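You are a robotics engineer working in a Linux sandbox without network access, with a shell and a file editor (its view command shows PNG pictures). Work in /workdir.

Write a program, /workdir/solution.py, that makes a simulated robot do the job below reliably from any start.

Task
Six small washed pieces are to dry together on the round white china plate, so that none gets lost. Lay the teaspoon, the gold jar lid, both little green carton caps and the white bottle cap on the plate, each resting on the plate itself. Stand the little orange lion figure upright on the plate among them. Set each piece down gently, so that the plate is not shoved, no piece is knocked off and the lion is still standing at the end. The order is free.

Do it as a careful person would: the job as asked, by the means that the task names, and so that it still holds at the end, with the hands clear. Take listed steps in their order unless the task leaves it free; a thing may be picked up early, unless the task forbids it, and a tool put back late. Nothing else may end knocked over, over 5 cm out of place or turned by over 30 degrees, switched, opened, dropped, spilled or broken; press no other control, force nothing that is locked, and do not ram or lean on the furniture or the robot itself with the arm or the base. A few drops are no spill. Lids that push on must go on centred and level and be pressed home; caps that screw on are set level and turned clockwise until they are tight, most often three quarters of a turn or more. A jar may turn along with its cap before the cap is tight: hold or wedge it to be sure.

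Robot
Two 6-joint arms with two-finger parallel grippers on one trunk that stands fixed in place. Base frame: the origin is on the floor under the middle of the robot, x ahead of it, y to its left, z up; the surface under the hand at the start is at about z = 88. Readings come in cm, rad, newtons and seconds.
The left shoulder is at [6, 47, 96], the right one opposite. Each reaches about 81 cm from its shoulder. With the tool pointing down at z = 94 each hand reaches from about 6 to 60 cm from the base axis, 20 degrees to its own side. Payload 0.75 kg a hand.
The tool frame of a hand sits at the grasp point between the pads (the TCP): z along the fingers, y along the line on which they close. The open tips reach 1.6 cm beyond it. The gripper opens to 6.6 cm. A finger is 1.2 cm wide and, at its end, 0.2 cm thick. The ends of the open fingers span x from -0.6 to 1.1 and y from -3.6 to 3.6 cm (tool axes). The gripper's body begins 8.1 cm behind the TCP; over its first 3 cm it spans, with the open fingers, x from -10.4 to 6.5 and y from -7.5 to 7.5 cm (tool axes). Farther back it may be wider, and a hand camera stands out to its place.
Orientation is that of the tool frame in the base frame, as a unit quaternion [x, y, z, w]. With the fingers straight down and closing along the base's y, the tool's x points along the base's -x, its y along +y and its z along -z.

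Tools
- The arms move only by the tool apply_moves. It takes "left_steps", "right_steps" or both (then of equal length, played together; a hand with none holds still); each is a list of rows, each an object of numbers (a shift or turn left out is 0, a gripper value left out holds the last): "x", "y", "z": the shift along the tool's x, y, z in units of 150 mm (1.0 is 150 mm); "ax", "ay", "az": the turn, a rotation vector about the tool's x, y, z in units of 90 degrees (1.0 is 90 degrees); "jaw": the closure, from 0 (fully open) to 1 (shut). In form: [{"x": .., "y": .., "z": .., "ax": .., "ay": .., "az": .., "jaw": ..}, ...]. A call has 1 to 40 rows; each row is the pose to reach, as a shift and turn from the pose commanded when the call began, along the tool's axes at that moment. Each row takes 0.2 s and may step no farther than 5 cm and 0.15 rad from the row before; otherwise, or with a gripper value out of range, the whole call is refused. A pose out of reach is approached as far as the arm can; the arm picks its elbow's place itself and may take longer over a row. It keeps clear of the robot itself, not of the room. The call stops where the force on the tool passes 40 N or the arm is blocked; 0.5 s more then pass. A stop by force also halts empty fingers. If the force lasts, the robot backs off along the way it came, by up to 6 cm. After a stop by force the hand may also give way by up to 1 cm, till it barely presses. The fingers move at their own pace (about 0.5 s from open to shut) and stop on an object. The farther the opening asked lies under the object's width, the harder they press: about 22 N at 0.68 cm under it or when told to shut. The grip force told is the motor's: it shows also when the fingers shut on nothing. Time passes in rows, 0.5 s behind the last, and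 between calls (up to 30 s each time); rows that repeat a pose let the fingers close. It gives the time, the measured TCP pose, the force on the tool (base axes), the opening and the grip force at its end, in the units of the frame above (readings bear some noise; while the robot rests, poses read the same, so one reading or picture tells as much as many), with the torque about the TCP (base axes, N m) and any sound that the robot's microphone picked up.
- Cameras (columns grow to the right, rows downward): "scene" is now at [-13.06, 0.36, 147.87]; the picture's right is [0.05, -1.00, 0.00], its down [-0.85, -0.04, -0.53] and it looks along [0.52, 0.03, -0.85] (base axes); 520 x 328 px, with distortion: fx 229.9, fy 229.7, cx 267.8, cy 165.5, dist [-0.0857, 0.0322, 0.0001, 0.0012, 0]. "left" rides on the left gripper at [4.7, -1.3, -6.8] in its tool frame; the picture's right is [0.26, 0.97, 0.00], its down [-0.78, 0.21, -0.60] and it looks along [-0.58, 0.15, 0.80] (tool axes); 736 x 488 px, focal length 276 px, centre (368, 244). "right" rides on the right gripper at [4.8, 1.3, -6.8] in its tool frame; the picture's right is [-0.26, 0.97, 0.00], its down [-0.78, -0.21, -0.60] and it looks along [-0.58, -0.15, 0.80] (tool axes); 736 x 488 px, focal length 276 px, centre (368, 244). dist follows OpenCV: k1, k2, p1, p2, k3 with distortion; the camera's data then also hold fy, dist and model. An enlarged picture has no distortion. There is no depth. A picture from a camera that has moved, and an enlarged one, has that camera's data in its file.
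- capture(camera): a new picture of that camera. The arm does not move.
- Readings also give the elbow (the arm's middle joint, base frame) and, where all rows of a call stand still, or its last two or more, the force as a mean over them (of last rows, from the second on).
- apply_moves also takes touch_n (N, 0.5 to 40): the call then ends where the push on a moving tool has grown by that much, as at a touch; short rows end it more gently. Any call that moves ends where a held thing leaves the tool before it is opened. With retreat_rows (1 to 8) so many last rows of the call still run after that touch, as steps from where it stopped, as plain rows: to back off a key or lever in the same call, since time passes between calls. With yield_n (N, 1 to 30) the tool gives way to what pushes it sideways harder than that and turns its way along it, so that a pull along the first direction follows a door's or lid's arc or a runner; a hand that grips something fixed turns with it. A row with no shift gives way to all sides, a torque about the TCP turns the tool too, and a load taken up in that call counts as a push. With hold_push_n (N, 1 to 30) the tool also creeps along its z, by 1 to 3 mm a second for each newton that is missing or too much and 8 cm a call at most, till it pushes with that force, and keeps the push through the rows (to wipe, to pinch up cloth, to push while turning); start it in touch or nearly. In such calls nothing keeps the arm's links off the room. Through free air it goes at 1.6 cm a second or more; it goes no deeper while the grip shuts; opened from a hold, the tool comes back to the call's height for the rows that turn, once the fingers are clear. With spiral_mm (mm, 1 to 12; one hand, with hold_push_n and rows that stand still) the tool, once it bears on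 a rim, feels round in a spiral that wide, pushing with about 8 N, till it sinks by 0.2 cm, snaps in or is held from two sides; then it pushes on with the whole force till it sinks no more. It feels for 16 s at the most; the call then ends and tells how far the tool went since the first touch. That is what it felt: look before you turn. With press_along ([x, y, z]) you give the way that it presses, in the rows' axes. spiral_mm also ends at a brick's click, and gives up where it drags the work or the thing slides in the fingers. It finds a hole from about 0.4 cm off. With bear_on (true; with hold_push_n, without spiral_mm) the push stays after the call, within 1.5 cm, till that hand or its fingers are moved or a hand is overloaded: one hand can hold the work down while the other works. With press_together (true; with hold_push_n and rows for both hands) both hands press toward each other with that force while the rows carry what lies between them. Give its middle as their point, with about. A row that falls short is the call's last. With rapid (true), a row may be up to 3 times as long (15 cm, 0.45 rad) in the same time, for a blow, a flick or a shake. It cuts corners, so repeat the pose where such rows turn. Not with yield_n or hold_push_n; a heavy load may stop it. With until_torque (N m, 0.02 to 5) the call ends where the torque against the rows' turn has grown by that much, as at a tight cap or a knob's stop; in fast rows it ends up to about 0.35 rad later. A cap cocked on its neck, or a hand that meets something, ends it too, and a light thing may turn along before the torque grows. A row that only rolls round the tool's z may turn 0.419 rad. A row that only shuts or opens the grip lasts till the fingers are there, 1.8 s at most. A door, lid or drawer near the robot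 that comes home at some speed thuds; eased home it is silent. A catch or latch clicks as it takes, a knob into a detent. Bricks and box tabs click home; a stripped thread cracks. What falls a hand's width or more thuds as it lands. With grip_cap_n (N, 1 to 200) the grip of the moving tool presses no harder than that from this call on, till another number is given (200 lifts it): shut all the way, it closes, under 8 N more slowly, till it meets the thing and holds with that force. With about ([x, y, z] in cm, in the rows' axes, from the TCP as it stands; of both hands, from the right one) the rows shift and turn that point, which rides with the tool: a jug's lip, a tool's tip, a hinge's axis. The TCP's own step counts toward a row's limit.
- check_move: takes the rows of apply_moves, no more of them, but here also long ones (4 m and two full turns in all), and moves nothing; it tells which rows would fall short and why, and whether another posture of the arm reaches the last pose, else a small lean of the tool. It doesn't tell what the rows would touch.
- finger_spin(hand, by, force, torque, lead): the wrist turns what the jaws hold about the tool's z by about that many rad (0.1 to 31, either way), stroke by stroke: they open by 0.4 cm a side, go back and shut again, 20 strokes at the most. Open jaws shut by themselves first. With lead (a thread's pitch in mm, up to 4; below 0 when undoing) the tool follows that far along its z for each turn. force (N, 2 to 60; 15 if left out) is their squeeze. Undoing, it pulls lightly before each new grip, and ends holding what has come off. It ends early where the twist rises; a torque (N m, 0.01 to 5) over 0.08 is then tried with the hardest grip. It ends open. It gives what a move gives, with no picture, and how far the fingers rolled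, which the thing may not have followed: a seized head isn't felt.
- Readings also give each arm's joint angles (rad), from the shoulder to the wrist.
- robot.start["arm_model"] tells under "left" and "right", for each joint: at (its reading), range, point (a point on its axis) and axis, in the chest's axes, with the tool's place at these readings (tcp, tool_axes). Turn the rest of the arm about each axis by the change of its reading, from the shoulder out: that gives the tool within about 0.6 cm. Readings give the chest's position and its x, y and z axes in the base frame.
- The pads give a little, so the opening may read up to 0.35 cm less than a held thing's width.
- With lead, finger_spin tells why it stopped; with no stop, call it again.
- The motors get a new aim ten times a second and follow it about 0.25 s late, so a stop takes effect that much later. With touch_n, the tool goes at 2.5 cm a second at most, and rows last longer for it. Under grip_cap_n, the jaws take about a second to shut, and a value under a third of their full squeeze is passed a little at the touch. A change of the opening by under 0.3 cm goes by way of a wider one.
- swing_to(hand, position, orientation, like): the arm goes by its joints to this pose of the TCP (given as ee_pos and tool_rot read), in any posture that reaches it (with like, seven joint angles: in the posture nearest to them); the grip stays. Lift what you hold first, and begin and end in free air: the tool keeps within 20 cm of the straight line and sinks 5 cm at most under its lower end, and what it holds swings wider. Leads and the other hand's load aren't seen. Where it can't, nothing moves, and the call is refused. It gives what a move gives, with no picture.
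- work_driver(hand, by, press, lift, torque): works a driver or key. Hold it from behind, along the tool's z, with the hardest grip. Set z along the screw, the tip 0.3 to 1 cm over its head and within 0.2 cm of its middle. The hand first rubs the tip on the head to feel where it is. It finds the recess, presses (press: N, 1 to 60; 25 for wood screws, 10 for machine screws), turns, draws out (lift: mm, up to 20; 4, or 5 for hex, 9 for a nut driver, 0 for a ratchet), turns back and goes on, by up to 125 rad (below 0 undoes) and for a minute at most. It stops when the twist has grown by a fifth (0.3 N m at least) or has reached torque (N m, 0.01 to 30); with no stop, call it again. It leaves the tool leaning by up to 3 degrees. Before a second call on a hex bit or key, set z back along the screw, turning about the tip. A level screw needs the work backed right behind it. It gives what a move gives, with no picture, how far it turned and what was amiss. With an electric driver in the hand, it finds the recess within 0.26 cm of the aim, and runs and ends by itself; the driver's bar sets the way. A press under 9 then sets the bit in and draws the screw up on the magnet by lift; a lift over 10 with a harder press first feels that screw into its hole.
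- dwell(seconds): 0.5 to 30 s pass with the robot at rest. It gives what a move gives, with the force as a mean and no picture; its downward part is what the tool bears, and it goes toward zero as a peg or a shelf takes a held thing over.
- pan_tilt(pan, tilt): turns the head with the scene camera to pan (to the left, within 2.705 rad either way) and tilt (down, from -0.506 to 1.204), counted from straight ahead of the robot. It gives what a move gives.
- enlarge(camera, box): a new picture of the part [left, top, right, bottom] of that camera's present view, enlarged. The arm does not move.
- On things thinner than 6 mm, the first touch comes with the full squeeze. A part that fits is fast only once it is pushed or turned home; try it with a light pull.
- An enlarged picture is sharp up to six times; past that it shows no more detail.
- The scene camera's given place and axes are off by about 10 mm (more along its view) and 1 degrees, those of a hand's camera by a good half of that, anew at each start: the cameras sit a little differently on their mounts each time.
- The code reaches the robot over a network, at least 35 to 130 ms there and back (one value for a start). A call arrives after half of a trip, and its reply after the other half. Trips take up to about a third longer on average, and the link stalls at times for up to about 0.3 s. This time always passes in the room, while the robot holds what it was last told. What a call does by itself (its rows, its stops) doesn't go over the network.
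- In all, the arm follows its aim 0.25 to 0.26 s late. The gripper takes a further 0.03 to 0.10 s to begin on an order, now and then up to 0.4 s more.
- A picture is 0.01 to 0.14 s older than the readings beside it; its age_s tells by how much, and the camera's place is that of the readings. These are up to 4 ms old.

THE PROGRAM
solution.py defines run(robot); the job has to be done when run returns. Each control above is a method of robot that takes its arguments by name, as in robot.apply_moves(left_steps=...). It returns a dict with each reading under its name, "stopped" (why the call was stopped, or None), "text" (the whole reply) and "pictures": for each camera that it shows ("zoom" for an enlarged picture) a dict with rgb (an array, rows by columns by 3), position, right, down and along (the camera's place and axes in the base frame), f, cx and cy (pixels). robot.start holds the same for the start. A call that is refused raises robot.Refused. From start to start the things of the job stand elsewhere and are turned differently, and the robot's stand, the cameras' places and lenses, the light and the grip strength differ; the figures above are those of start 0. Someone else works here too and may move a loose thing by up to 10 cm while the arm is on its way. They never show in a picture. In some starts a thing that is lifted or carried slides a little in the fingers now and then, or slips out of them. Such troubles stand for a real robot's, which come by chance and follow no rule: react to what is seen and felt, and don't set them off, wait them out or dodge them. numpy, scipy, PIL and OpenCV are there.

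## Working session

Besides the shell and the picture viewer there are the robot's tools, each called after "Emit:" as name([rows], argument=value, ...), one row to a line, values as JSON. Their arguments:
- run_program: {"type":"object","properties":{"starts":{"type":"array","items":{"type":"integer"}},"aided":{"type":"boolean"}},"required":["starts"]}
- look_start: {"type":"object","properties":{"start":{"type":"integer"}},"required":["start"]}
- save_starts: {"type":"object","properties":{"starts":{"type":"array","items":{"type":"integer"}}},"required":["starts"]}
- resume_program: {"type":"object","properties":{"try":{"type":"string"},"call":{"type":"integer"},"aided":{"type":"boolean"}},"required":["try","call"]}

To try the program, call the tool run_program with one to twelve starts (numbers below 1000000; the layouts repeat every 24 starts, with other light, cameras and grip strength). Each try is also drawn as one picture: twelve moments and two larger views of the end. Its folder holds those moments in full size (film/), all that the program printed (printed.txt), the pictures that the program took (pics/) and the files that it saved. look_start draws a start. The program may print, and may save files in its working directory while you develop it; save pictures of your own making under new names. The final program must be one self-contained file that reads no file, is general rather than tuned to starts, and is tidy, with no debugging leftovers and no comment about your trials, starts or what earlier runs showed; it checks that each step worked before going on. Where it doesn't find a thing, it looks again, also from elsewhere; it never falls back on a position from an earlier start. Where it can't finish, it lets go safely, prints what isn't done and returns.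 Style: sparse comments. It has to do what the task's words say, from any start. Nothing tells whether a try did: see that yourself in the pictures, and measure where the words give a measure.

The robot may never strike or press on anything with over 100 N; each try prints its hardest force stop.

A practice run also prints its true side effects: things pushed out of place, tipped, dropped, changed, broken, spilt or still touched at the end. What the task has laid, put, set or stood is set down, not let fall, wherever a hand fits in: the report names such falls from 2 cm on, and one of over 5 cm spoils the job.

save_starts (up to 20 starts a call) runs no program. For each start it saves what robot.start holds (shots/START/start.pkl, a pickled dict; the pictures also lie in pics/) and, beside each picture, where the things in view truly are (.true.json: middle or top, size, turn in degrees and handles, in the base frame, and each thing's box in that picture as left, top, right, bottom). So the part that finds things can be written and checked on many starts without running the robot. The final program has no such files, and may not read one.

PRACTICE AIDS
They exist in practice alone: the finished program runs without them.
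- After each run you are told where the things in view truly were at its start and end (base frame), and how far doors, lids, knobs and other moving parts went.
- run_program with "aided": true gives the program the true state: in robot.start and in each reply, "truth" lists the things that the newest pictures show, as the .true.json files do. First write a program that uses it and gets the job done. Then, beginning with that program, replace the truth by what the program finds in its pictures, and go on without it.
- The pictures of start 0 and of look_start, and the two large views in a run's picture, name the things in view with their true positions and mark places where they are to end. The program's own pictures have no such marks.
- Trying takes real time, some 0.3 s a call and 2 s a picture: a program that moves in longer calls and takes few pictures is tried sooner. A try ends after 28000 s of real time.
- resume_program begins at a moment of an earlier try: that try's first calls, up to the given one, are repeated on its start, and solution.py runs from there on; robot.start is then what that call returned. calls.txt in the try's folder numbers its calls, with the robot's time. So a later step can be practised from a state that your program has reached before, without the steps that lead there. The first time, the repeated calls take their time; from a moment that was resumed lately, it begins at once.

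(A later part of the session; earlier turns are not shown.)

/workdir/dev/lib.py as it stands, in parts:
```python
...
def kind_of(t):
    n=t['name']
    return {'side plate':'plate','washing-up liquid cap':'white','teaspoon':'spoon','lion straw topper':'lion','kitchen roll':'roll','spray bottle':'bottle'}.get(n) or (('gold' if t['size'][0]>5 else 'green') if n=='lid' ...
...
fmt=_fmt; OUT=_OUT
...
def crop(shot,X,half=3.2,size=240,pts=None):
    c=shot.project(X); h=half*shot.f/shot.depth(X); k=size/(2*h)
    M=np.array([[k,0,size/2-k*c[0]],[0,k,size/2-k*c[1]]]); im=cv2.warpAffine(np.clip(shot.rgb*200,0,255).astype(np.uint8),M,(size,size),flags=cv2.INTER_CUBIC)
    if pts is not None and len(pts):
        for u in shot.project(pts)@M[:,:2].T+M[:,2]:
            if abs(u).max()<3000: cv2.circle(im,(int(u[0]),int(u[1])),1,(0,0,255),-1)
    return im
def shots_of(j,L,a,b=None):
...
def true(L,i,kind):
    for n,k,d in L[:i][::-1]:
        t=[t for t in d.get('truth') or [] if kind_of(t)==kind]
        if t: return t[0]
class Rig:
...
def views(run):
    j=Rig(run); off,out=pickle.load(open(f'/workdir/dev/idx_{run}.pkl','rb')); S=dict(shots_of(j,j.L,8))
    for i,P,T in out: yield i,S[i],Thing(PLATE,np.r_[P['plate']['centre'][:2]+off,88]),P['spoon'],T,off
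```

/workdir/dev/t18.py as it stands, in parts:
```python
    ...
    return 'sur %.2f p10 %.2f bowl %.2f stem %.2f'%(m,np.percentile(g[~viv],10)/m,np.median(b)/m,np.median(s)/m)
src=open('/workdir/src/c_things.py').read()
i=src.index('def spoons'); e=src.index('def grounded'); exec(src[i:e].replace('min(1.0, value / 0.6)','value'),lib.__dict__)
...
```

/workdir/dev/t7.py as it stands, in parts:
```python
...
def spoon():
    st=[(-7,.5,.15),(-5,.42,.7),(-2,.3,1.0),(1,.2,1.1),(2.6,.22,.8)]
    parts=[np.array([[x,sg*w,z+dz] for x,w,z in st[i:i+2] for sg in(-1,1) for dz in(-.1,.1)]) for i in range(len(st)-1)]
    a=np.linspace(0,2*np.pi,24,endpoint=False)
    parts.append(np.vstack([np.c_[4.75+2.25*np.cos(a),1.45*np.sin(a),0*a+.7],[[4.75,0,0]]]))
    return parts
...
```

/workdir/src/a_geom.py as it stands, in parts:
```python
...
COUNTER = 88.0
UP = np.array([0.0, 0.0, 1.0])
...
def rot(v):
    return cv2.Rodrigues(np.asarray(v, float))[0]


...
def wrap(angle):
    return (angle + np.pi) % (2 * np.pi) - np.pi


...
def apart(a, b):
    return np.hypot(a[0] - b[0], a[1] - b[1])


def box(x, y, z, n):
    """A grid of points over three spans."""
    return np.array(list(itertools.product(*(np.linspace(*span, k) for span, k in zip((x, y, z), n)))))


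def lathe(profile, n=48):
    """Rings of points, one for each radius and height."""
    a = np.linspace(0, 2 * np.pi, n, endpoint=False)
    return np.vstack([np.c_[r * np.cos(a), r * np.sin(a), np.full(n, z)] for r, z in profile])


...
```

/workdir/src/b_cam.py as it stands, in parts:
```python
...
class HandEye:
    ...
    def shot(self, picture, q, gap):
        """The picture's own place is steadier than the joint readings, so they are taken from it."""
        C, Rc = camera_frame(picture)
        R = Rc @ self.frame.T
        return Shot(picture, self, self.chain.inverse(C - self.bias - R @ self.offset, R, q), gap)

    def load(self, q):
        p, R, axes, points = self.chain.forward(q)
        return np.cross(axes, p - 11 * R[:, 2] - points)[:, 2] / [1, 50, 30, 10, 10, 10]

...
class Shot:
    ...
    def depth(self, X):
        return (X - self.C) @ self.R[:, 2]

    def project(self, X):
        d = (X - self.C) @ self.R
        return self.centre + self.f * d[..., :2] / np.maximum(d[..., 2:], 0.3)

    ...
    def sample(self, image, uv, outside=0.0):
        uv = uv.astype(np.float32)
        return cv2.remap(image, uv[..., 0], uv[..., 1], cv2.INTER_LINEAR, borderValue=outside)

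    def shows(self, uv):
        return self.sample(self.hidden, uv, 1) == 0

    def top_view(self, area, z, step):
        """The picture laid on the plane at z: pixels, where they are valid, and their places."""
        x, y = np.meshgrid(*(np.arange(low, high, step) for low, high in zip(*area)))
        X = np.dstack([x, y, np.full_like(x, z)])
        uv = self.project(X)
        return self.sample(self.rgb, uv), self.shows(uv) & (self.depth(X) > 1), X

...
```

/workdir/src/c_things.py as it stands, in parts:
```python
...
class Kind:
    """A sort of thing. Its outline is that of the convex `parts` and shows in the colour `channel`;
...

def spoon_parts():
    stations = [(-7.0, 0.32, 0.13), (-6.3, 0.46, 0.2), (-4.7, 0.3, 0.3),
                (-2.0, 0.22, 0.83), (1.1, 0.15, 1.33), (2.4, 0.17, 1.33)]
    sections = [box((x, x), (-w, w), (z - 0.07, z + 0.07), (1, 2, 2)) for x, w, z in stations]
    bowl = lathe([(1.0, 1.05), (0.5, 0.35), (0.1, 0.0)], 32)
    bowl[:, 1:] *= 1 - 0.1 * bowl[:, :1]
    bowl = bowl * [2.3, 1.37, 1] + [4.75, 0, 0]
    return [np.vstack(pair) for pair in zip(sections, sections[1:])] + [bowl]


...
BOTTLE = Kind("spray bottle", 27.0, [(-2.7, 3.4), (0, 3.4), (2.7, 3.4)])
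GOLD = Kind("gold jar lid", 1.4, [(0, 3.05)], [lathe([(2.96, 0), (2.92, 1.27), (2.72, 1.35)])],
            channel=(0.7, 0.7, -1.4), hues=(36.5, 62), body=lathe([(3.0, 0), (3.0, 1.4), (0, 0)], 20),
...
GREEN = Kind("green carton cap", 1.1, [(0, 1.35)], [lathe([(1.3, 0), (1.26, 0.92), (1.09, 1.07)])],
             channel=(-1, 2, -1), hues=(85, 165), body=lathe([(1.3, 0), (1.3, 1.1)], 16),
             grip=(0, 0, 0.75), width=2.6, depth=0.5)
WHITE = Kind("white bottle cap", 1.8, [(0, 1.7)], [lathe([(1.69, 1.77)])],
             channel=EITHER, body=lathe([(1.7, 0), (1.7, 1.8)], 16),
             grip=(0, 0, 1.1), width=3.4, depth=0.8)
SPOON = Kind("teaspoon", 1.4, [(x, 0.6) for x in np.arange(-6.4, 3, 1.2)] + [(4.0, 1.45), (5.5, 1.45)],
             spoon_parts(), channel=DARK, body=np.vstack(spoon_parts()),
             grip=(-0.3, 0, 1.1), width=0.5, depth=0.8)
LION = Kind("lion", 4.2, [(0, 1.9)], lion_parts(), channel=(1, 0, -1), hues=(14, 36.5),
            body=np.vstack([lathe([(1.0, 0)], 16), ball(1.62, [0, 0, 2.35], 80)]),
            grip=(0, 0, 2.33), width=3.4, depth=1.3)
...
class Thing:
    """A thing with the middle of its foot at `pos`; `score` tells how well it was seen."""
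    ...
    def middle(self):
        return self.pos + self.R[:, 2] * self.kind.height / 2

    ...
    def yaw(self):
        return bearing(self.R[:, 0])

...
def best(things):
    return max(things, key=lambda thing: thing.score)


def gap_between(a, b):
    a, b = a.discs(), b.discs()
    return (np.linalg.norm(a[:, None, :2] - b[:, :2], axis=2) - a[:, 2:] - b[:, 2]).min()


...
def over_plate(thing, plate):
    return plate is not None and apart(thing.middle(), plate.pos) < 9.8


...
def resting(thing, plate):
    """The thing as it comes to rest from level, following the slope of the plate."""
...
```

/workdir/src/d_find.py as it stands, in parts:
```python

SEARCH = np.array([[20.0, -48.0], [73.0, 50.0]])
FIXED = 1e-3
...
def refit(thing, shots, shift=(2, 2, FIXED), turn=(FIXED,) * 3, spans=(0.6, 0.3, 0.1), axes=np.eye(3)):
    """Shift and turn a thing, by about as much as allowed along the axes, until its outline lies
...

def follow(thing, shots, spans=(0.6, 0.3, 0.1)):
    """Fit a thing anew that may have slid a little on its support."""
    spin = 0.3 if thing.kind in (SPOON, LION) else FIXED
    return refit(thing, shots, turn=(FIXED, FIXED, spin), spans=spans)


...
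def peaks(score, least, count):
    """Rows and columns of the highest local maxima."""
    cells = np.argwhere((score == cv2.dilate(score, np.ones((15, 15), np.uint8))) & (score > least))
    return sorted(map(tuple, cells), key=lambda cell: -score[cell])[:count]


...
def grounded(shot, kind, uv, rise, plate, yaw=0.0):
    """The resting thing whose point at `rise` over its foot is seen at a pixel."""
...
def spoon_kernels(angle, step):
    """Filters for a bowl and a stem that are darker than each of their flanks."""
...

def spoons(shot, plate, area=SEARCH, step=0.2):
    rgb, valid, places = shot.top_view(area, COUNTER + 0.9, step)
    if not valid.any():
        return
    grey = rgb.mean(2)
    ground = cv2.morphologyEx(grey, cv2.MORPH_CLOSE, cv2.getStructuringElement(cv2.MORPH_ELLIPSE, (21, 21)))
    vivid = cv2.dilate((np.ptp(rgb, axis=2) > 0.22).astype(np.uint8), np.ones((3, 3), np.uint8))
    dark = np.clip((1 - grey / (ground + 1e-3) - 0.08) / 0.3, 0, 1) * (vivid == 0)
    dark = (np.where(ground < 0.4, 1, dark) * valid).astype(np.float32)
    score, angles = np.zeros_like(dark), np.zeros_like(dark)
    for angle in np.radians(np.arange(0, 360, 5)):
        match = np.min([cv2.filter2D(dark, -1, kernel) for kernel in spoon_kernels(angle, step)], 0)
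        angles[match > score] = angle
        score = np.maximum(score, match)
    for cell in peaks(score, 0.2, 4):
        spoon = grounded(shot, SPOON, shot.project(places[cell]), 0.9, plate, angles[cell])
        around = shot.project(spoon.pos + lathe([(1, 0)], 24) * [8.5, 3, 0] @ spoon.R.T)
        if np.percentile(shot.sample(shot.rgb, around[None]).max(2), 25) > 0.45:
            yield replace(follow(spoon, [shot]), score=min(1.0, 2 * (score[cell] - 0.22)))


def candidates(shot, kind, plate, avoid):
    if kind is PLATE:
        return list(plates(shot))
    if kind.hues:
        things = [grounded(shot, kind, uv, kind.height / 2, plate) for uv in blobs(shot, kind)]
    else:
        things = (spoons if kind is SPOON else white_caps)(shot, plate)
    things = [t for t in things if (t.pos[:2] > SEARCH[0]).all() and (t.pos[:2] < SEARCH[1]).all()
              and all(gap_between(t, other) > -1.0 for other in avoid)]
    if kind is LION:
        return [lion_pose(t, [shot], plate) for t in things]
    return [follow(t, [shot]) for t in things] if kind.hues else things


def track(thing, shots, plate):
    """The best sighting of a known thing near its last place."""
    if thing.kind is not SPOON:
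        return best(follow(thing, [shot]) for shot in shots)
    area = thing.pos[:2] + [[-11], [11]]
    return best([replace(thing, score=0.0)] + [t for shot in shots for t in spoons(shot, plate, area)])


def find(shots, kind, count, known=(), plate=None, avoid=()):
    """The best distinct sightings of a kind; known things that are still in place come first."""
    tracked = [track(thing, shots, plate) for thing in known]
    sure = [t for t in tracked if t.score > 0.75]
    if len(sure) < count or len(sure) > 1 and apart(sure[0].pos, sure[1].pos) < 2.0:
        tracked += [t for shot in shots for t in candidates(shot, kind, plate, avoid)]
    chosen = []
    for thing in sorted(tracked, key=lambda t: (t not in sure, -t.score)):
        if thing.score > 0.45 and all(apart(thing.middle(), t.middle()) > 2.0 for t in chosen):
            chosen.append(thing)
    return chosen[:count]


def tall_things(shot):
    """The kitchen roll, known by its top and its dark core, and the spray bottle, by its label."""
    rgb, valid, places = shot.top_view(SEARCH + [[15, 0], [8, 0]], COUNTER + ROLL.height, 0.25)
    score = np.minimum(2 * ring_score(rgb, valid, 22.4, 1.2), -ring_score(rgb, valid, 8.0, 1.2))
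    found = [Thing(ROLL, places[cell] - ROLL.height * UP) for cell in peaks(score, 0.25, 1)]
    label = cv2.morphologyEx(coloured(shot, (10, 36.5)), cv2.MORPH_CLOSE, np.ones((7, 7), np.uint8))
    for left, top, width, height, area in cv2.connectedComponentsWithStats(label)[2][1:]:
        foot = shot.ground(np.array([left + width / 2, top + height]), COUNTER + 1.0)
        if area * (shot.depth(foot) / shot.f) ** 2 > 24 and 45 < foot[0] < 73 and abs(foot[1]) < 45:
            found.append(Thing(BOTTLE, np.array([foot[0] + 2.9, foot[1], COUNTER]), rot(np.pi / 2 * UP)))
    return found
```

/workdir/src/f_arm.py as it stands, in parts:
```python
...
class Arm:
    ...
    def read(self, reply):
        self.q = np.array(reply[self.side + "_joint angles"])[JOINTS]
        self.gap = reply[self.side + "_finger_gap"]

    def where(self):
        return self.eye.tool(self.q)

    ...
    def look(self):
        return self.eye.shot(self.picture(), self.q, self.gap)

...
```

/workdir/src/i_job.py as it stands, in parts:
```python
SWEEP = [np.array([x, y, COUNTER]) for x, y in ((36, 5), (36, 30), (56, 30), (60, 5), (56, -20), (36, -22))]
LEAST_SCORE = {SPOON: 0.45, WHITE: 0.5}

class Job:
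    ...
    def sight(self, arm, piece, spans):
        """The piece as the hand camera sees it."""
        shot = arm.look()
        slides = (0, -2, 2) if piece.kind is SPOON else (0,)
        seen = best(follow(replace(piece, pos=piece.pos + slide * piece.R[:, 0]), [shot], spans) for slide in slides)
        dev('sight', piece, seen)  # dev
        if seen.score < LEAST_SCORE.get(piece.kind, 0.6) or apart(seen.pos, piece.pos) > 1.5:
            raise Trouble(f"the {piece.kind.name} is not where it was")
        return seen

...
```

```bash
cd /workdir/dev; cat > t29.py <<'E'
from lib import *
def spoon_score(spoon, shot):
    x=np.r_[np.arange(-6.6,2.1,0.5),np.arange(3.3,6.3,0.5)]
    z=np.interp(x,[-7,-4.7,-2,1.1,2.4,3.3],[.13,.3,.83,1.33,1.33,.8]); w=np.interp(x,[-7,-6.3,-4.7,1.1,2.4,3.3,4.5,6.3],[.3,.45,.3,.15,.17,1.0,1.3,.9])
    X=spoon.pos+np.c_[x,0*x,z]@spoon.R.T
    uv=shot.project(X); d=shot.project(X+0.1*spoon.R[:,0])-uv; n=d[:,::-1]*[1,-1]/np.linalg.norm(d,axis=1)[:,None]
    side=np.cross(UP,spoon.R[:,0]); k=shot.f/shot.depth(X); half=np.maximum(np.abs(((shot.project(X+w[:,None]*side)-uv)*n).sum(1)),0.5*w*k)
    def strip(off): return shot.sample(shot.rgb,uv[:,None]+off[...,None]*n[:,None]),shot.shows(uv[:,None]+off[...,None]*n[:,None]).all(1)
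    t=np.linspace(-1,1,9)
    inner,v0=strip(t*np.where(x<2.5,half+0.15*k,0.85*half)[:,None])
    fl=[strip(s*(half[:,None]+k[:,None]*np.array([.35,.6,.85,1.1]))) for s in(-1,1)]
    g=np.sort(inner.mean(2),1); core=np.where(x<2.5,g[:,1],g[:,4])
    flank=np.minimum(*[f[0].max(2).max(1) for f in fl])
    seen=v0&fl[0][1]&fl[1][1]&(np.median(np.ptp(inner,axis=2),1)<0.25)
    ok=np.clip((1-core/flank.clip(0.01)-0.08)/0.12,0,1)*(flank>0.5)*seen
    h=x<2.5
    return ok[h].sum()/max(seen[h].sum(),0.7*h.sum()),ok[~h].sum()/max(seen[~h].sum(),0.7*(~h).sum())
def fit(c,s): 
    return refit(c,[s],(2,2,FIXED),(0.25,FIXED,0.3),(0.9,0.5,0.25,0.12),rot(c.yaw()*UP))
if __name__=='__main__':
  rows=[]
  for run in sys.argv[2:]:
    C=dict(pickle.load(open(f'cand_{run}.pkl','rb')))
    for i,s,pl,t,T,off in views(run):
        c0=np.array(t['centre'][:2])+off; vis=any(kind_of(u)=='spoon' for u in T)
        tr=resting(Thing(SPOON,np.r_[c0+[0.4,0.3],88],rot(UP*np.radians(t['yaw']+3))),pl)
        e=tr.pos+np.outer([-7,0,7],tr.R[:,0]); full=s.shows(s.project(e)[None]).all() and s.depth(e).min()>2
        for p,R,v in C[i]+([(tr.pos,tr.R,-1)] if full else []):
            c=fit(Thing(SPOON,p,R),s); good=apart(c.pos,c0)<1.3 and abs(wrap(c.yaw()-np.radians(t['yaw'])))<0.2
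            rows.append((run,i,s.q is not None,good,v,c.score,*spoon_score(c,s),apart(c.pos,c0),c.pos,s.depth(c.pos),over_plate(c,pl)))
  pickle.dump(rows,open(sys.argv[1],'wb'))
E
export OMP_NUM_THREADS=1 OPENBLAS_NUM_THREADS=1; python t29.py r1.pkl 011_start9 011_start11 011_start22 011_start0 & python t29.py r2.pkl 009_start7 009_start4 009_start16 009_start13; wait
cat > t30.py <<'E'
import pickle,numpy as np
np.set_printoptions(precision=2,suppress=True,linewidth=200)
R=pickle.load(open('r1.pkl','rb'))+pickle.load(open('r2.pkl','rb'))
def q(name,rows):
    if not rows: return
    A=np.array([r[4:9] for r in rows]); print(name,len(rows))
    for p in(0,5,25,50,75,95,100): print('   ',p,np.percentile(A,p,axis=0))
for hand in(False,True):
    q(f'hand={hand} good templ',[r for r in R if r[2]==hand and r[3] and r[4]>0])
    q(f'hand={hand} tracked',[r for r in R if r[2]==hand and r[4]<0])
    F=[r for r in R if r[2]==hand and not r[3] and r[4]>0]; F.sort(key=lambda r:-min(r[6],r[7])*r[5]); print('false',len(F))
    for r in F[:12]: print('   ',r[0],r[1],np.array(r[4:9]),r[9],round(r[10]))
E
python t30.py
```

```text
hand=False good templ 96
    0 [0.32 0.42 0.77 0.48 0.02]
    5 [0.41 0.47 0.8  0.48 0.05]
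    25 [0.48 0.58 0.95 1.   0.13]
    50 [0.64 0.71 1.   1.   0.33]
    75 [0.79 0.78 1.   1.   0.61]
    95 [0.84 0.87 1.   1.   0.86]
    100 [0.89 0.88 1.   1.   0.99]
hand=False tracked 80
    0 [-1.    0.4   0.84  0.92  0.03]
    5 [-1.    0.43  0.9   1.    0.05]
    25 [-1.    0.68  0.93  1.    0.13]
    50 [-1.    0.75  1.    1.    0.22]
    75 [-1.    0.83  1.    1.    0.3 ]
    95 [-1.    0.87  1.    1.    0.44]
    100 [-1.    0.88  1.    1.    0.7 ]
false 894
    009_start4 164 [0.26 0.44 0.91 1.   7.58] [22.58  8.41 89.6 ] 66
    009_start4 64 [ 0.28  0.43  0.91  1.   32.65] [22.55  8.38 89.6 ] 66
    009_start4 113 [0.26 0.43 0.91 1.   7.18] [22.6   8.39 89.61] 66
    009_start4 88 [0.26 0.43 0.9  1.   7.16] [22.61  8.36 89.61] 66
    011_start9 41 [ 0.42  0.46  0.8   0.81 36.09] [ 73.57 -31.42  88.  ] 103
    009_start4 88 [0.31 0.58 0.63 0.83 0.9 ] [28.09  4.68 89.23] 70
    009_start4 139 [0.26 0.39 0.91 1.   7.74] [22.58  8.66 89.6 ] 66
    009_start4 65 [0.57 0.42 0.83 0.98 1.72] [ 32.66 -21.    88.01] 74
    009_start4 164 [0.29 0.53 0.63 0.77 0.91] [28.55  4.6  89.05] 70
    011_start9 160 [ 0.3   0.52  1.    0.6  13.68] [23.33  8.19 88.  ] 67
    009_start13 40 [ 0.46  0.38  0.83  0.82 42.73] [45.35  8.21 88.83] 81
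    009_start4 139 [0.28 0.51 0.63 0.6  0.76] [28.53  4.45 89.03] 70
hand=True good templ 34
    0 [0.26 0.32 0.54 0.   0.09]
    5 [0.27 0.38 0.55 0.44 0.1 ]
    25 [0.37 0.46 0.87 0.86 0.17]
    50 [0.51 0.57 0.94 1.   0.42]
    75 [0.6  0.68 1.   1.   0.54]
    95 [0.7  0.8  1.   1.   1.07]
    100 [0.77 0.82 1.   1.   1.28]
hand=True tracked 38
    0 [-1.    0.29  0.55  0.    0.02]
    5 [-1.    0.33  0.68  0.35  0.12]
    25 [-1.    0.44  0.8   0.83  0.23]
    50 [-1.    0.68  0.92  1.    0.34]
    75 [-1.    0.77  1.    1.    0.5 ]
    95 [-1.    0.83  1.    1.    0.92]
    100 [-1.    0.84  1.    1.    1.27]
false 641
    009_start7 33 [ 0.28  0.53  1.    1.   59.  ] [75.06 12.24 88.  ] 42
    011_start11 14 [ 0.36  0.51  0.71  1.   36.93] [ 64.81 -46.43  88.  ] 63
    011_start11 27 [ 0.38  0.64  0.55  0.83 37.36] [ 73.18 -30.65  88.  ] 45
    011_start9 31 [ 0.41  0.42  0.83  1.   51.05] [24.29 27.97 88.  ] 52
    011_start9 25 [ 0.37  0.52  0.76  0.67 35.83] [ 73.44 -30.95  88.  ] 35
    011_start22 27 [ 0.33  0.51  0.78  0.67 46.23] [ 73.33 -40.84  88.01] 45
    009_start4 33 [ 0.2   0.5   0.67  0.99 45.53] [73.48 -2.85 88.  ] 36
    011_start22 20 [ 0.35  0.38  0.87  0.83 61.89] [70.01 21.43 88.  ] 54
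    009_start13 10 [ 0.37  0.39  0.79  1.   44.75] [46.13 10.18 88.96] 32
    009_start7 35 [ 0.27  0.53  0.56  1.   40.57] [ 73.34 -41.24  88.  ] 57
    011_start22 27 [ 0.27  0.55  0.53  1.   44.33] [ 72.66 -36.49  88.03] 44
    011_start22 22 [ 0.5   0.42  0.69  1.   48.08] [ 73.6  -45.14  88.  ] 60
```

```bash
cd /workdir/dev; cat > t31.py <<'E'
from lib import *
def ridges(shot, spoon, x):
    z=np.interp(x,[-7,-4.7,-2,1.1,2.4,3.3],[.13,.3,.83,1.33,1.33,.8]); w=np.interp(x,[-7,-6.3,-4.7,1.1,2.4,3.3,4.5,6.3,7.5],[.3,.45,.3,.15,.17,1.0,1.3,.9,.3])
    X=spoon.pos+np.c_[x,0*x,z]@spoon.R.T
    uv=shot.project(X); d=shot.project(X+0.1*spoon.R[:,0])-uv; n=d[:,::-1]*[1,-1]/np.linalg.norm(d,axis=1)[:,None]
    side=np.cross(UP,spoon.R[:,0]); k=shot.f/shot.depth(X); half=np.maximum(np.abs(((shot.project(X+w[:,None]*side)-uv)*n).sum(1)),0.5*w*k)
    def strip(off): return shot.sample(shot.rgb,uv[:,None]+off[...,None]*n[:,None]),shot.shows(uv[:,None]+off[...,None]*n[:,None]).all(1)
    t=np.linspace(-1,1,9)
    inner,v0=strip(t*np.where(w<0.6,half+0.15*k,0.85*half)[:,None])
    fl=[strip(s*(half[:,None]+k[:,None]*np.array([.35,.6,.85,1.1]))) for s in(-1,1)]
    g=np.sort(inner.mean(2),1); core=np.where(w<0.6,g[:,1],g[:,4])
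    flank=np.minimum(*[f[0].max(2).max(1) for f in fl])
    seen=v0&fl[0][1]&fl[1][1]&(np.median(np.ptp(inner,axis=2),1)<0.25)
    return 1-core/flank.clip(0.01),flank,seen
def fit(c,s): 
    return refit(c,[s],(2,2,FIXED),(0.25,FIXED,0.3),(0.9,0.5,0.25,0.12),rot(c.yaw()*UP))
XS=np.r_[np.arange(-6.6,2.1,0.5),np.arange(3.3,6.3,0.5),-9.5,-9,-8.5,8.5,9,9.5]
if __name__=='__main__':
  rows=[]
  for run in sys.argv[2:]:
    C=dict(pickle.load(open(f'cand_{run}.pkl','rb')))
    for i,s,pl,t,T,off in views(run):
        c0=np.array(t['centre'][:2])+off
        tr=resting(Thing(SPOON,np.r_[c0+[0.4,0.3],88],rot(UP*np.radians(t['yaw']+3))),pl)
        e=tr.pos+np.outer([-7,0,7],tr.R[:,0]); full=s.shows(s.project(e)[None]).all() and s.depth(e).min()>2
        for p,R,v in C[i]+([(tr.pos,tr.R,-1)] if full else []):
            c=fit(Thing(SPOON,p,R),s); good=apart(c.pos,c0)<1.3 and abs(wrap(c.yaw()-np.radians(t['yaw'])))<0.2
            ar=s.project(c.pos+lathe([(1,0)],24)*[9,3.5,0]@rot(c.yaw()*UP).T)[None]
            rows.append(dict(run=run,i=i,hand=s.q is not None,good=good,t=v,e=c.score,err=apart(c.pos,c0),pos=c.pos,depth=s.depth(c.pos),on=over_plate(c,pl),r=ridges(s,c,XS),ar=s.sample(s.rgb,ar).max(2)[0],arv=s.shows(ar)[0],
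              im=crop(s,c.pos,10,160) if c.score>0.3 else None))
  pickle.dump(rows,open(sys.argv[1],'wb'))
E
export OMP_NUM_THREADS=1 OPENBLAS_NUM_THREADS=1; python t31.py r1.pkl 011_start9 011_start11 011_start22 011_start0 & python t31.py r2.pkl 009_start7 009_start4 009_start16 009_start13; wait
cat > t30.py <<'E'
import pickle,numpy as np,cv2
np.set_printoptions(precision=2,suppress=True,linewidth=200)
R=pickle.load(open('r1.pkl','rb'))+pickle.load(open('r2.pkl','rb'))
for r in R:
    c,fl,seen=r['r']; ok=np.clip((c-0.15)/0.15,0,1)*(fl>0.5)*seen
    h=ok[:18].sum()/max(seen[:18].sum(),.7*18); b=ok[18:24].sum()/max(seen[18:24].sum(),.7*6); e=max(ok[24:27].min(),ok[27:].min())
    a=(r['ar'][r['arv']]>0.5).mean() if r['arv'].any() else 0
    r['f']=np.array([r['t'],r['e'],h,b,e,a,r['err']]); r['s']=min(h,b)*(1-0.5*e)*min(1,r['e']/0.5)*(a>0.7)*(25<r['pos'][0]<69)*(not r['hand'] or r['depth']<35)
ims=[]
for hand in(False,True):
  for nm,rows in(('templ',[r for r in R if r['hand']==hand and r['good'] and r['t']>0 and (not hand or r['depth']<35)]),('track',[r for r in R if r['hand']==hand and r['t']<0 and (not hand or r['depth']<35)])):
    rows.sort(key=lambda r:r['s']); print(hand,nm,len(rows),np.percentile([r['s'] for r in rows],[0,5,10,25,50]))
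    for r in rows[:4]: print('   ',r['run'],r['i'],'%.2f'%r['s'],r['f'],r['pos'],round(r['depth'])); ims.append(r['im'] if r['im'] is not None else np.zeros((160,160,3),np.uint8))
  F=[r for r in R if r['hand']==hand and r['err']>2 and r['t']>0]; F.sort(key=lambda r:-r['s']); print('false')
  for r in F[:8]: print('   ',r['run'],r['i'],'%.2f'%r['s'],r['f'],r['pos'],round(r['depth'])); ims.append(r['im'] if r['im'] is not None else np.zeros((160,160,3),np.uint8))
cv2.imwrite('/workdir/m1.png',np.vstack([np.hstack(ims[k:k+8]) for k in range(0,32,8)])[...,::-1])
E
python t30.py
```

```text
False templ 96 [0.44 0.48 0.62 0.77 0.95]
    011_start9 215 0.44 [0.32 0.46 0.71 0.48 0.   0.94 0.56] [36.43  7.1  89.18] 75
    011_start9 229 0.45 [0.32 0.49 0.71 0.46 0.   0.94 0.56] [36.4   6.97 89.17] 75
    011_start9 186 0.45 [0.33 0.52 0.71 0.45 0.   0.94 0.57] [36.38  6.94 89.18] 75
    011_start0 185 0.47 [0.42 0.57 0.98 0.47 0.   1.   0.71] [41.92 -5.68 88.9 ] 81
False track 80 [0.64 0.75 0.76 0.82 0.95]
    011_start9 139 0.64 [-1.    0.85  0.64  1.    0.    0.83  0.44] [36.72  7.27 89.07] 76
    011_start9 161 0.64 [-1.    0.86  0.64  1.    0.    0.83  0.45] [36.72  7.29 89.07] 76
    011_start0 88 0.69 [-1.    0.41  0.84  1.    0.    1.    0.08] [42.47 -5.95 88.71] 81
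    009_start7 92 0.74 [-1.    0.4   0.93  1.    0.    0.96  0.33] [49.16 -0.23 88.84] 87
false
    011_start11 146 0.52 [ 0.43  0.37  0.7   0.9   0.    1.   13.21] [45.19 14.57 88.89] 83
    011_start11 64 0.52 [ 0.42  0.37  0.7   0.9   0.    1.   37.93] [45.21 14.54 88.89] 83
    011_start11 210 0.50 [ 0.37  0.36  0.77  0.69  0.    1.   13.68] [44.67 12.6  88.83] 83
    009_start13 89 0.49 [ 0.31  0.34  0.71  0.87  0.    0.93 40.35] [43.14  5.93 89.61] 79
    009_start13 40 0.48 [ 0.46  0.38  0.79  0.63  0.    1.   42.73] [45.35  8.21 88.83] 81
    011_start11 40 0.47 [ 0.42  0.37  0.64  0.88  0.    1.   38.28] [45.2  14.89 88.88] 83
    011_start11 240 0.47 [ 0.37  0.34  0.76  0.69  0.    1.   13.72] [44.63 12.52 88.83] 83
    011_start11 113 0.46 [ 0.42  0.32  0.7   0.91  0.    1.   13.12] [45.28 14.62 88.88] 83
True templ 29 [0.   0.28 0.37 0.48 0.66]
    009_start16 18 0.00 [0.6  0.57 0.78 0.   0.   0.92 0.46] [ 27.75 -27.11  88.  ] 31
    011_start9 25 0.24 [0.77 0.74 0.98 0.24 0.   1.   0.17] [ 38.89 -20.93  88.  ] 22
    011_start0 27 0.34 [0.56 0.46 0.76 0.38 0.   1.   0.49] [ 30.   -32.64  88.  ] 21
    009_start7 35 0.38 [0.26 0.41 0.47 1.   0.   0.93 0.72] [ 34.23 -29.64  88.04] 22
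True track 23 [0.   0.28 0.39 0.45 0.63]
    009_start16 18 0.00 [-1.    0.53  0.78  0.    0.    0.96  0.34] [ 27.75 -27.23  88.  ] 31
    011_start9 25 0.27 [-1.    0.72  0.98  0.27  0.    1.    0.15] [ 38.91 -20.91  88.  ] 22
    009_start16 27 0.39 [-1.    0.29  1.    0.67  0.    1.    0.42] [ 28.11 -27.21  88.04] 20
    011_start9 190 0.41 [-1.    0.4   0.69  0.51  0.    0.78  0.4 ] [36.56  6.82 89.11] 20
false
    009_start13 10 0.59 [ 0.37  0.39  0.76  0.84  0.    0.88 44.75] [46.13 10.18 88.96] 32
    009_start13 29 0.52 [ 0.31  0.41  0.63  1.    0.    0.95 27.97] [52.09 -8.19 88.87] 27
    011_start11 25 0.45 [ 0.39  0.34  0.67  0.65  0.    0.95 26.95] [48.83  1.65 88.9 ] 32
    011_start11 29 0.45 [ 0.4   0.38  0.59  0.95  0.    1.   28.13] [46.15  4.07 88.9 ] 30
    009_start7 12 0.44 [ 0.45  0.33  0.82  0.67  0.    1.   41.96] [46.01  9.91 88.87] 26
    009_start7 22 0.44 [ 0.36  0.31  0.71  0.95  0.    0.93 39.73] [42.37  8.52 88.96] 23
    011_start9 35 0.44 [0.34 0.46 0.48 0.49 0.   0.8  4.37] [ 43.39 -21.42  88.03] 32
    009_start13 12 0.38 [ 0.41  0.36  0.89  0.53  0.    1.   46.9 ] [50.17 11.83 88.87] 27
```

View /workdir/m1.png

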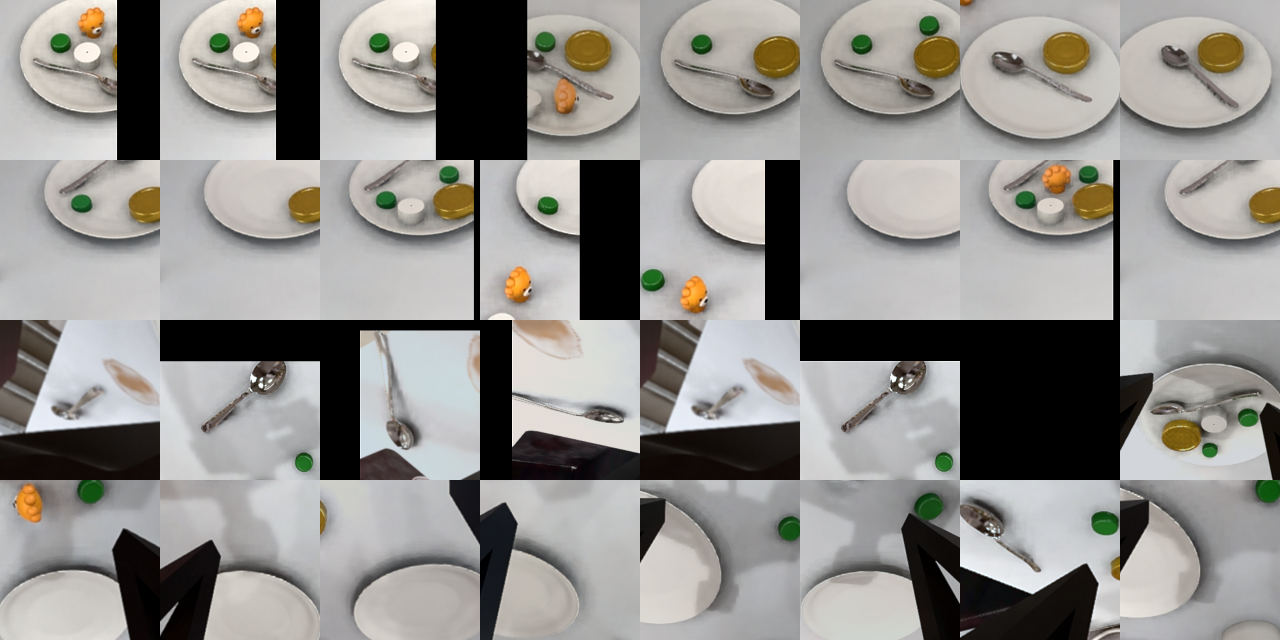

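```bash
cd /workdir/dev; python - <<'E'
p='/workdir/src/c_things.py'; s=open(p).read()
a=s.index("def spoon_parts"); b=s.index("    bowl = lathe")
s=s[:a]+'''SPOON_PROFILE = np.array([(-7.0, 0.32, 0.13), (-6.3, 0.46, 0.2), (-4.7, 0.3, 0.3), (-2.0, 0.22, 0.83),
                          (1.1, 0.15, 1.33), (2.4, 0.17, 1.33), (3.3, 1.0, 0.8), (4.5, 1.3, 0.8), (6.3, 0.9, 0.8)])


def spoon_parts():
    """The profile holds the half width and the height at places along the spoon."""
    sections = [box((x, x), (-w, w), (z - 0.07, z + 0.07), (1, 2, 2)) for x, w, z in SPOON_PROFILE[:6]]
'''+s[b:]
s=s.replace('''GOLD = Kind(''','''TAP = Kind("tap", 30.0, [(-8, 5.0), (0, 5.0), (8, 5.0)])
GOLD = Kind(''')
open(p,'w').write(s)

p='/workdir/src/d_find.py'; s=open(p).read()
s=s.replace('''def follow(thing, shots, spans=(0.6, 0.3, 0.1)):''','''def follow(thing, shots, spans=(0.6, 0.3, 0.1), rise=FIXED):''')
s=s.replace("return refit(thing, shots, turn=(FIXED, FIXED, spin), spans=spans)","return refit(thing, shots, (2, 2, rise), (FIXED, FIXED, spin), spans)")
a=s.index("def spoons("); b=s.index("def candidates(")
s=s[:a]+'''def spoon_score(spoon, shot, plate):
    """How much of the handle and of the bowl is darker than both its flanks, in a plain surround."""
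    x = np.r_[np.arange(-6.6, 2.1, 0.5), np.arange(3.3, 6.3, 0.5)]
    w, z = (np.interp(x, SPOON_PROFILE[:, 0], SPOON_PROFILE[:, k]) for k in (1, 2))
    X, bowl = spoon.pos + np.c_[x, 0 * x, z] @ spoon.R.T, x > 3
    uv, scale = shot.project(X), shot.f / shot.depth(X).clip(1)
    across = (shot.project(X + 0.1 * spoon.R[:, 0]) - uv)[:, ::-1] * [1, -1]
    across /= np.linalg.norm(across, axis=1)[:, None] + 1e-9
    half = np.abs(((shot.project(X + np.outer(w, np.cross(UP, spoon.R[:, 0]))) - uv) * across).sum(1))
    half = np.maximum(half, 0.5 * w * scale)
    beside = half[:, None] + np.outer(scale, [0.35, 0.6, 0.85, 1.1])
    inside = np.outer(np.where(bowl, 0.85 * half, half + 0.15 * scale), np.linspace(-1, 1, 9))
    line = uv[:, None] + np.hstack([-beside, inside, beside])[..., None] * across[:, None]
    rgb = shot.sample(shot.rgb, line)
    core = np.sort(rgb[:, 4:13].mean(2), 1)
    flank = np.minimum(rgb[:, :4].max((1, 2)), rgb[:, 13:].max((1, 2))).clip(0.01)
    dark = np.clip((0.88 - np.where(bowl, core[:, 3], core[:, 1]) / flank) / 0.12, 0, 1) * (flank > 0.5)
    seen = shot.shows(line).all(1) & (np.median(np.ptp(rgb[:, 4:13], axis=2), 1) < 0.25)
    if plate:
        seen &= [not 9.7 < apart(shot.ground(pixel, COUNTER + 1.95), plate.pos) < 11.5 for pixel in uv]
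    around = shot.project(spoon.pos + lathe([(1, 0)], 24) * [9, 3.5, 0] @ rot(spoon.yaw() * UP).T)[None]
    murky = (shot.sample(shot.rgb, around).max(2) < 0.5) & shot.shows(around)
    shares = [dark[seen & part].sum() / max((seen & part).sum(), 0.7 * part.sum()) for part in (bowl, ~bowl)]
    return min(shares) * (murky.mean() < 0.3)


def fit_spoon(spoon, shot, plate):
    spoon = refit(spoon, [shot], (2, 2, FIXED), (0.25, FIXED, 0.3), (0.9, 0.5, 0.25, 0.12), rot(spoon.yaw() * UP))
    return replace(spoon, score=spoon_score(spoon, shot, plate) * min(1.0, 0.4 + spoon.score))


def spoons(shot, plate, step=0.2):
    rgb, valid, places = shot.top_view(SEARCH, COUNTER + 0.9, step)
    grey = rgb.mean(2)
    ground = cv2.morphologyEx(grey, cv2.MORPH_CLOSE, cv2.getStructuringElement(cv2.MORPH_ELLIPSE, (21, 21)))
    vivid = cv2.dilate((np.ptp(rgb, axis=2) > 0.22).astype(np.uint8), np.ones((3, 3), np.uint8))
    dark = np.clip((1 - grey / (ground + 1e-3) - 0.08) / 0.3, 0, 1) * (vivid == 0)
    dark = (np.where(ground < 0.4, 1, dark) * valid).astype(np.float32)
    score, angles = np.zeros_like(dark), np.zeros_like(dark)
    for angle in np.radians(np.arange(0, 360, 6)):
        match = np.min([cv2.filter2D(dark, -1, kernel) for kernel in spoon_kernels(angle, step)], 0)
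        angles[match > score] = angle
        score = np.maximum(score, match)
    for cell in peaks(score, 0.15, 7):
        yield fit_spoon(grounded(shot, SPOON, shot.project(places[cell]), 0.9, plate, angles[cell]), shot, plate)


'''+s[b:]
s=s.replace('''    things = [t for t in things if (t.pos[:2] > SEARCH[0]).all() and (t.pos[:2] < SEARCH[1]).all()
              and all(gap_between(t, other) > -1.0 for other in avoid)]''','''    things = [t for t in things if (t.pos[:2] > SEARCH[0] + 4).all() and (t.pos[:2] < SEARCH[1] - 4).all()
              and (shot.q is None or shot.depth(t.pos) < 35) and all(gap_between(t, other) > -1.0 for other in avoid)]''')
s=s.replace("SEARCH = np.array([[20.0, -48.0], [73.0, 50.0]])","SEARCH = np.array([[20.0, -50.0], [73.0, 54.0]])")
a=s.index("    if thing.kind is not SPOON:\n        return best(follow"); b=s.index("def find(")
s=s[:a]+'''    return best(fit_spoon(thing, shot, plate) if thing.kind is SPOON else follow(thing, [shot]) for shot in shots)


'''+s[b:]
s=s.replace('''    """The kitchen roll, known by its top and its dark core, and the spray bottle, by its label."""''','''    """The kitchen roll, known by its top and its dark core, the spray bottle, by its label,
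    and the tap, by the edge of the sink."""''')
s=s.replace('''rot(np.pi / 2 * UP)))
    return found''','''rot(np.pi / 2 * UP)))
    rgb, valid, places = shot.top_view([[44, -55], [56, -15]], COUNTER, 0.5)
    sink = np.flatnonzero((np.percentile(rgb.max(2), 90, axis=1) < 0.3) & valid.all(1))
    return found + [Thing(TAP, np.array([57, places[row, 0, 1] - 17, COUNTER])) for row in sink[-1:]]''')
open(p,'w').write(s)

p='/workdir/src/i_job.py'; s=open(p).read()
s=s.replace('''        shot = arm.look()
        slides = (0, -2, 2) if piece.kind is SPOON else (0,)
        seen = best(follow(replace(piece, pos=piece.pos + slide * piece.R[:, 0]), [shot], spans) for slide in slides)
''','''        seen = follow(piece, [arm.look()], spans, 0.05 if piece.kind is SPOON else 0.15)
''')
s=s.replace("LEAST_SCORE = {SPOON: 0.45, WHITE: 0.5}","LEAST_SCORE = {SPOON: 0.4, WHITE: 0.5}")
open(p,'w').write(s)
E
cat > t32.py <<'E'
from lib import *
K=dict(gold=GOLD,spoon=SPOON,green=GREEN,white=WHITE,lion=LION)
for run in sys.argv[1:]:
    res={k:[[],[]] for k in K}; tr=[]
    j=Rig(run); ov=dict(shots_of(j,j.L,38,39))[39]; tall=tall_things(ov); print(run,fmt(tall),true(j.L,200,'bottle')['centre'])
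    for i,s,pl,t,T,off in views(run):
        for k in ('spoon','white','green','gold'):
            for c in candidates(s,K[k],pl,tall):
                TT=[u for u in T if kind_of(u)==k]+([t] if k=='spoon' else [])
                e=min([apart(c.middle(),u['centre'][:2]+off) for u in TT]+[99])
                if e>2 and c.score>0.45: res[k][1].append((i,round(float(c.score),2),np.round(c.pos[:2]).tolist()))
        c=resting(Thing(SPOON,np.r_[t['centre'][:2]+off+[0.4,-0.3],88],rot(UP*np.radians(t['yaw']+3))),pl)
        if s.q is None: tr.append((i,fit_spoon(c,s,pl).score))
    print('  tracked',np.array([max(v for i,v in tr[k:k+3]) for k in range(0,len(tr),3)]))
    for k in K:
        if res[k][1]: print('  false',k,res[k][1])
E
export OMP_NUM_THREADS=1 OPENBLAS_NUM_THREADS=1; python t32.py 011_start9 011_start11 011_start22 011_start0 > o1.txt 2>&1 & python t32.py 009_start7 009_start4 009_start16 009_start13 > o2.txt 2>&1; wait; cat o1.txt o2.txt | cut -c1-420
```

```text
011_start9 [<kitch 65.50,35.75,88.00 yaw0 tilt0 s0.00> <spray 65.44,-13.00,88.00 yaw90 tilt0 s0.00> <tap 57.00,-48.00,88.00 yaw0 tilt0 s0.00>] [65.0, -12.0, 101.5]
  tracked [1.   1.   1.   1.   0.5  0.68 0.67 0.87 0.88 0.88 0.89]
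011_start11 [<kitch 64.25,36.25,88.00 yaw0 tilt0 s0.00> <spray 65.74,-12.44,88.00 yaw90 tilt0 s0.00> <tap 57.00,-47.50,88.00 yaw0 tilt0 s0.00>] [65.0, -12.0, 101.5]
  tracked [1.   1.   0.95 0.88 0.89 0.87 0.89 0.86 0.86 0.86]
  false spoon [(156, 0.53, [57.0, 16.0])]
011_start22 [<kitch 65.25,25.75,88.00 yaw0 tilt0 s0.00> <spray 65.35,-23.32,88.00 yaw90 tilt0 s0.00> <tap 57.00,-58.00,88.00 yaw0 tilt0 s0.00>] [65.0, -22.0, 101.5]
  tracked [1.   1.   1.   1.   0.98 1.   1.   1.   1.   1.   1.  ]
011_start0 [<kitch 65.50,26.25,88.00 yaw0 tilt0 s0.00> <spray 66.31,-22.80,88.00 yaw90 tilt0 s0.00> <tap 57.00,-57.50,88.00 yaw0 tilt0 s0.00>] [65.0, -22.0, 101.5]
  tracked [1.   1.   0.72 0.69 0.7  0.67 0.71]
009_start7 [<kitch 65.25,26.25,88.00 yaw0 tilt0 s0.00> <spray 66.20,-22.67,88.00 yaw90 tilt0 s0.00> <tap 57.00,-57.50,88.00 yaw0 tilt0 s0.00>] [65.0, -22.0, 101.5]
  tracked [1.   1.   0.77 0.92 0.91 0.78 0.81]
009_start4 [<kitch 65.25,31.00,88.00 yaw0 tilt0 s0.00> <spray 65.85,-17.87,88.00 yaw90 tilt0 s0.00> <tap 57.00,-52.50,88.00 yaw0 tilt0 s0.00>] [65.0, -17.0, 101.5]
  tracked [1.   1.   1.   1.   1.   1.   0.98]
009_start16 [<kitch 66.00,30.50,88.00 yaw0 tilt0 s0.00> <spray 65.83,-18.50,88.00 yaw90 tilt0 s0.00> <tap 57.00,-53.00,88.00 yaw0 tilt0 s0.00>] [65.0, -17.0, 101.5]
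  tracked [1.   1.   1.   1.   1.   0.99 0.96]
  false spoon [(18, 0.54, [28.0, -25.0])]
009_start13 [<kitch 65.25,25.75,88.00 yaw0 tilt0 s0.00> <spray 65.58,-23.28,88.00 yaw90 tilt0 s0.00> <tap 57.00,-58.00,88.00 yaw0 tilt0 s0.00>] [65.0, -22.0, 101.5]
  tracked [1.   0.99 0.99 1.   1.   1.  ]
```

```bash
cd /workdir; ls; wc -l src/*.py; cat dev/build.py; cat dev/tail.py
```

```text
dev
m1.png
m2.png
m_hand.png
m_scene.png
pics
runs
shots
show_truth.py
solution.py
src
src_v1
start0
   94 src/a_geom.py
  190 src/b_cam.py
  160 src/c_things.py
  248 src/d_find.py
   78 src/e_cal.py
  168 src/f_arm.py
   87 src/g_scene.py
  305 src/h_plan.py
  320 src/i_job.py
 1650 total
import glob,sys,re
s=''.join(open(f).read() for f in sorted(glob.glob('/workdir/src/[a-z]_*.py')))
if 'final' in sys.argv: s=''.join(l for l in s.splitlines(True) if not l.rstrip().endswith('# dev'))
else:
    for f in sys.argv[1:]: s+=open(f).read()
    s+=open('/workdir/dev/tail.py').read()
compile(s,'solution.py','exec'); open('/workdir/solution.py','w').write(s); print(len(s.splitlines()),'lines')


import pickle, time, traceback
_LOG, _OUT = [], []
np.set_printoptions(precision=2, suppress=True, linewidth=250)
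def _fmt(v):
    if isinstance(v, Thing):
        return '<%s %.2f,%.2f,%.2f yaw%.0f tilt%.0f s%.2f>' % (v.kind.name.split()[0][:5], *v.pos, np.degrees(v.yaw()), np.degrees(np.arccos(min(1, v.R[2, 2]))), v.score)
    if isinstance(v, Scene): return ' '.join(_fmt(t) for t in v.things())
    if isinstance(v, Plan): return '%s %s -> %s twist %.2f lean %.2f gap %.1f cost %.2f' % (v.arm.side, _fmt(v.piece), _fmt(v.goal), wrap(v.pose[3] - v.arm.radial(v.piece.pos)), v.pose[4], v.gap, v.cost)
    if isinstance(v, (float, np.floating)): return '%.2f' % v
    if isinstance(v, (list, tuple)): return '[' + ' '.join(map(_fmt, v)) + ']'
    return str(v).replace('\n', '')
def dev(*a):
    _OUT.append('%3d ' % len(_LOG) + ' '.join(map(_fmt, a)))
class _Rec:
    def __init__(s, robot):
        s.robot, s.start, s.Refused = robot, robot.start, robot.Refused
    def __getattr__(s, name):
        def call(**kw):
            r = getattr(s.robot, name)(**kw)
            d = dict(r); d['pictures'] = {k: dict(v, rgb=cv2.imencode('.png', v['rgb'])[1]) for k, v in (r.get('pictures') or {}).items()}
            _LOG.append((name, kw, d))
            return r
        return call
_run = run
def run(robot):
    t0 = time.process_time()
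    try:
        _run(_Rec(robot))
    except Exception:
        print(traceback.format_exc()[-900:])
    print('calls', len(_LOG), 'cpu %.0f' % (time.process_time() - t0))
    pickle.dump((dict(robot.start), _LOG), open('log.pkl', 'wb'))
    open('dev.txt', 'w').write('\n'.join(_OUT) + '\n')
```

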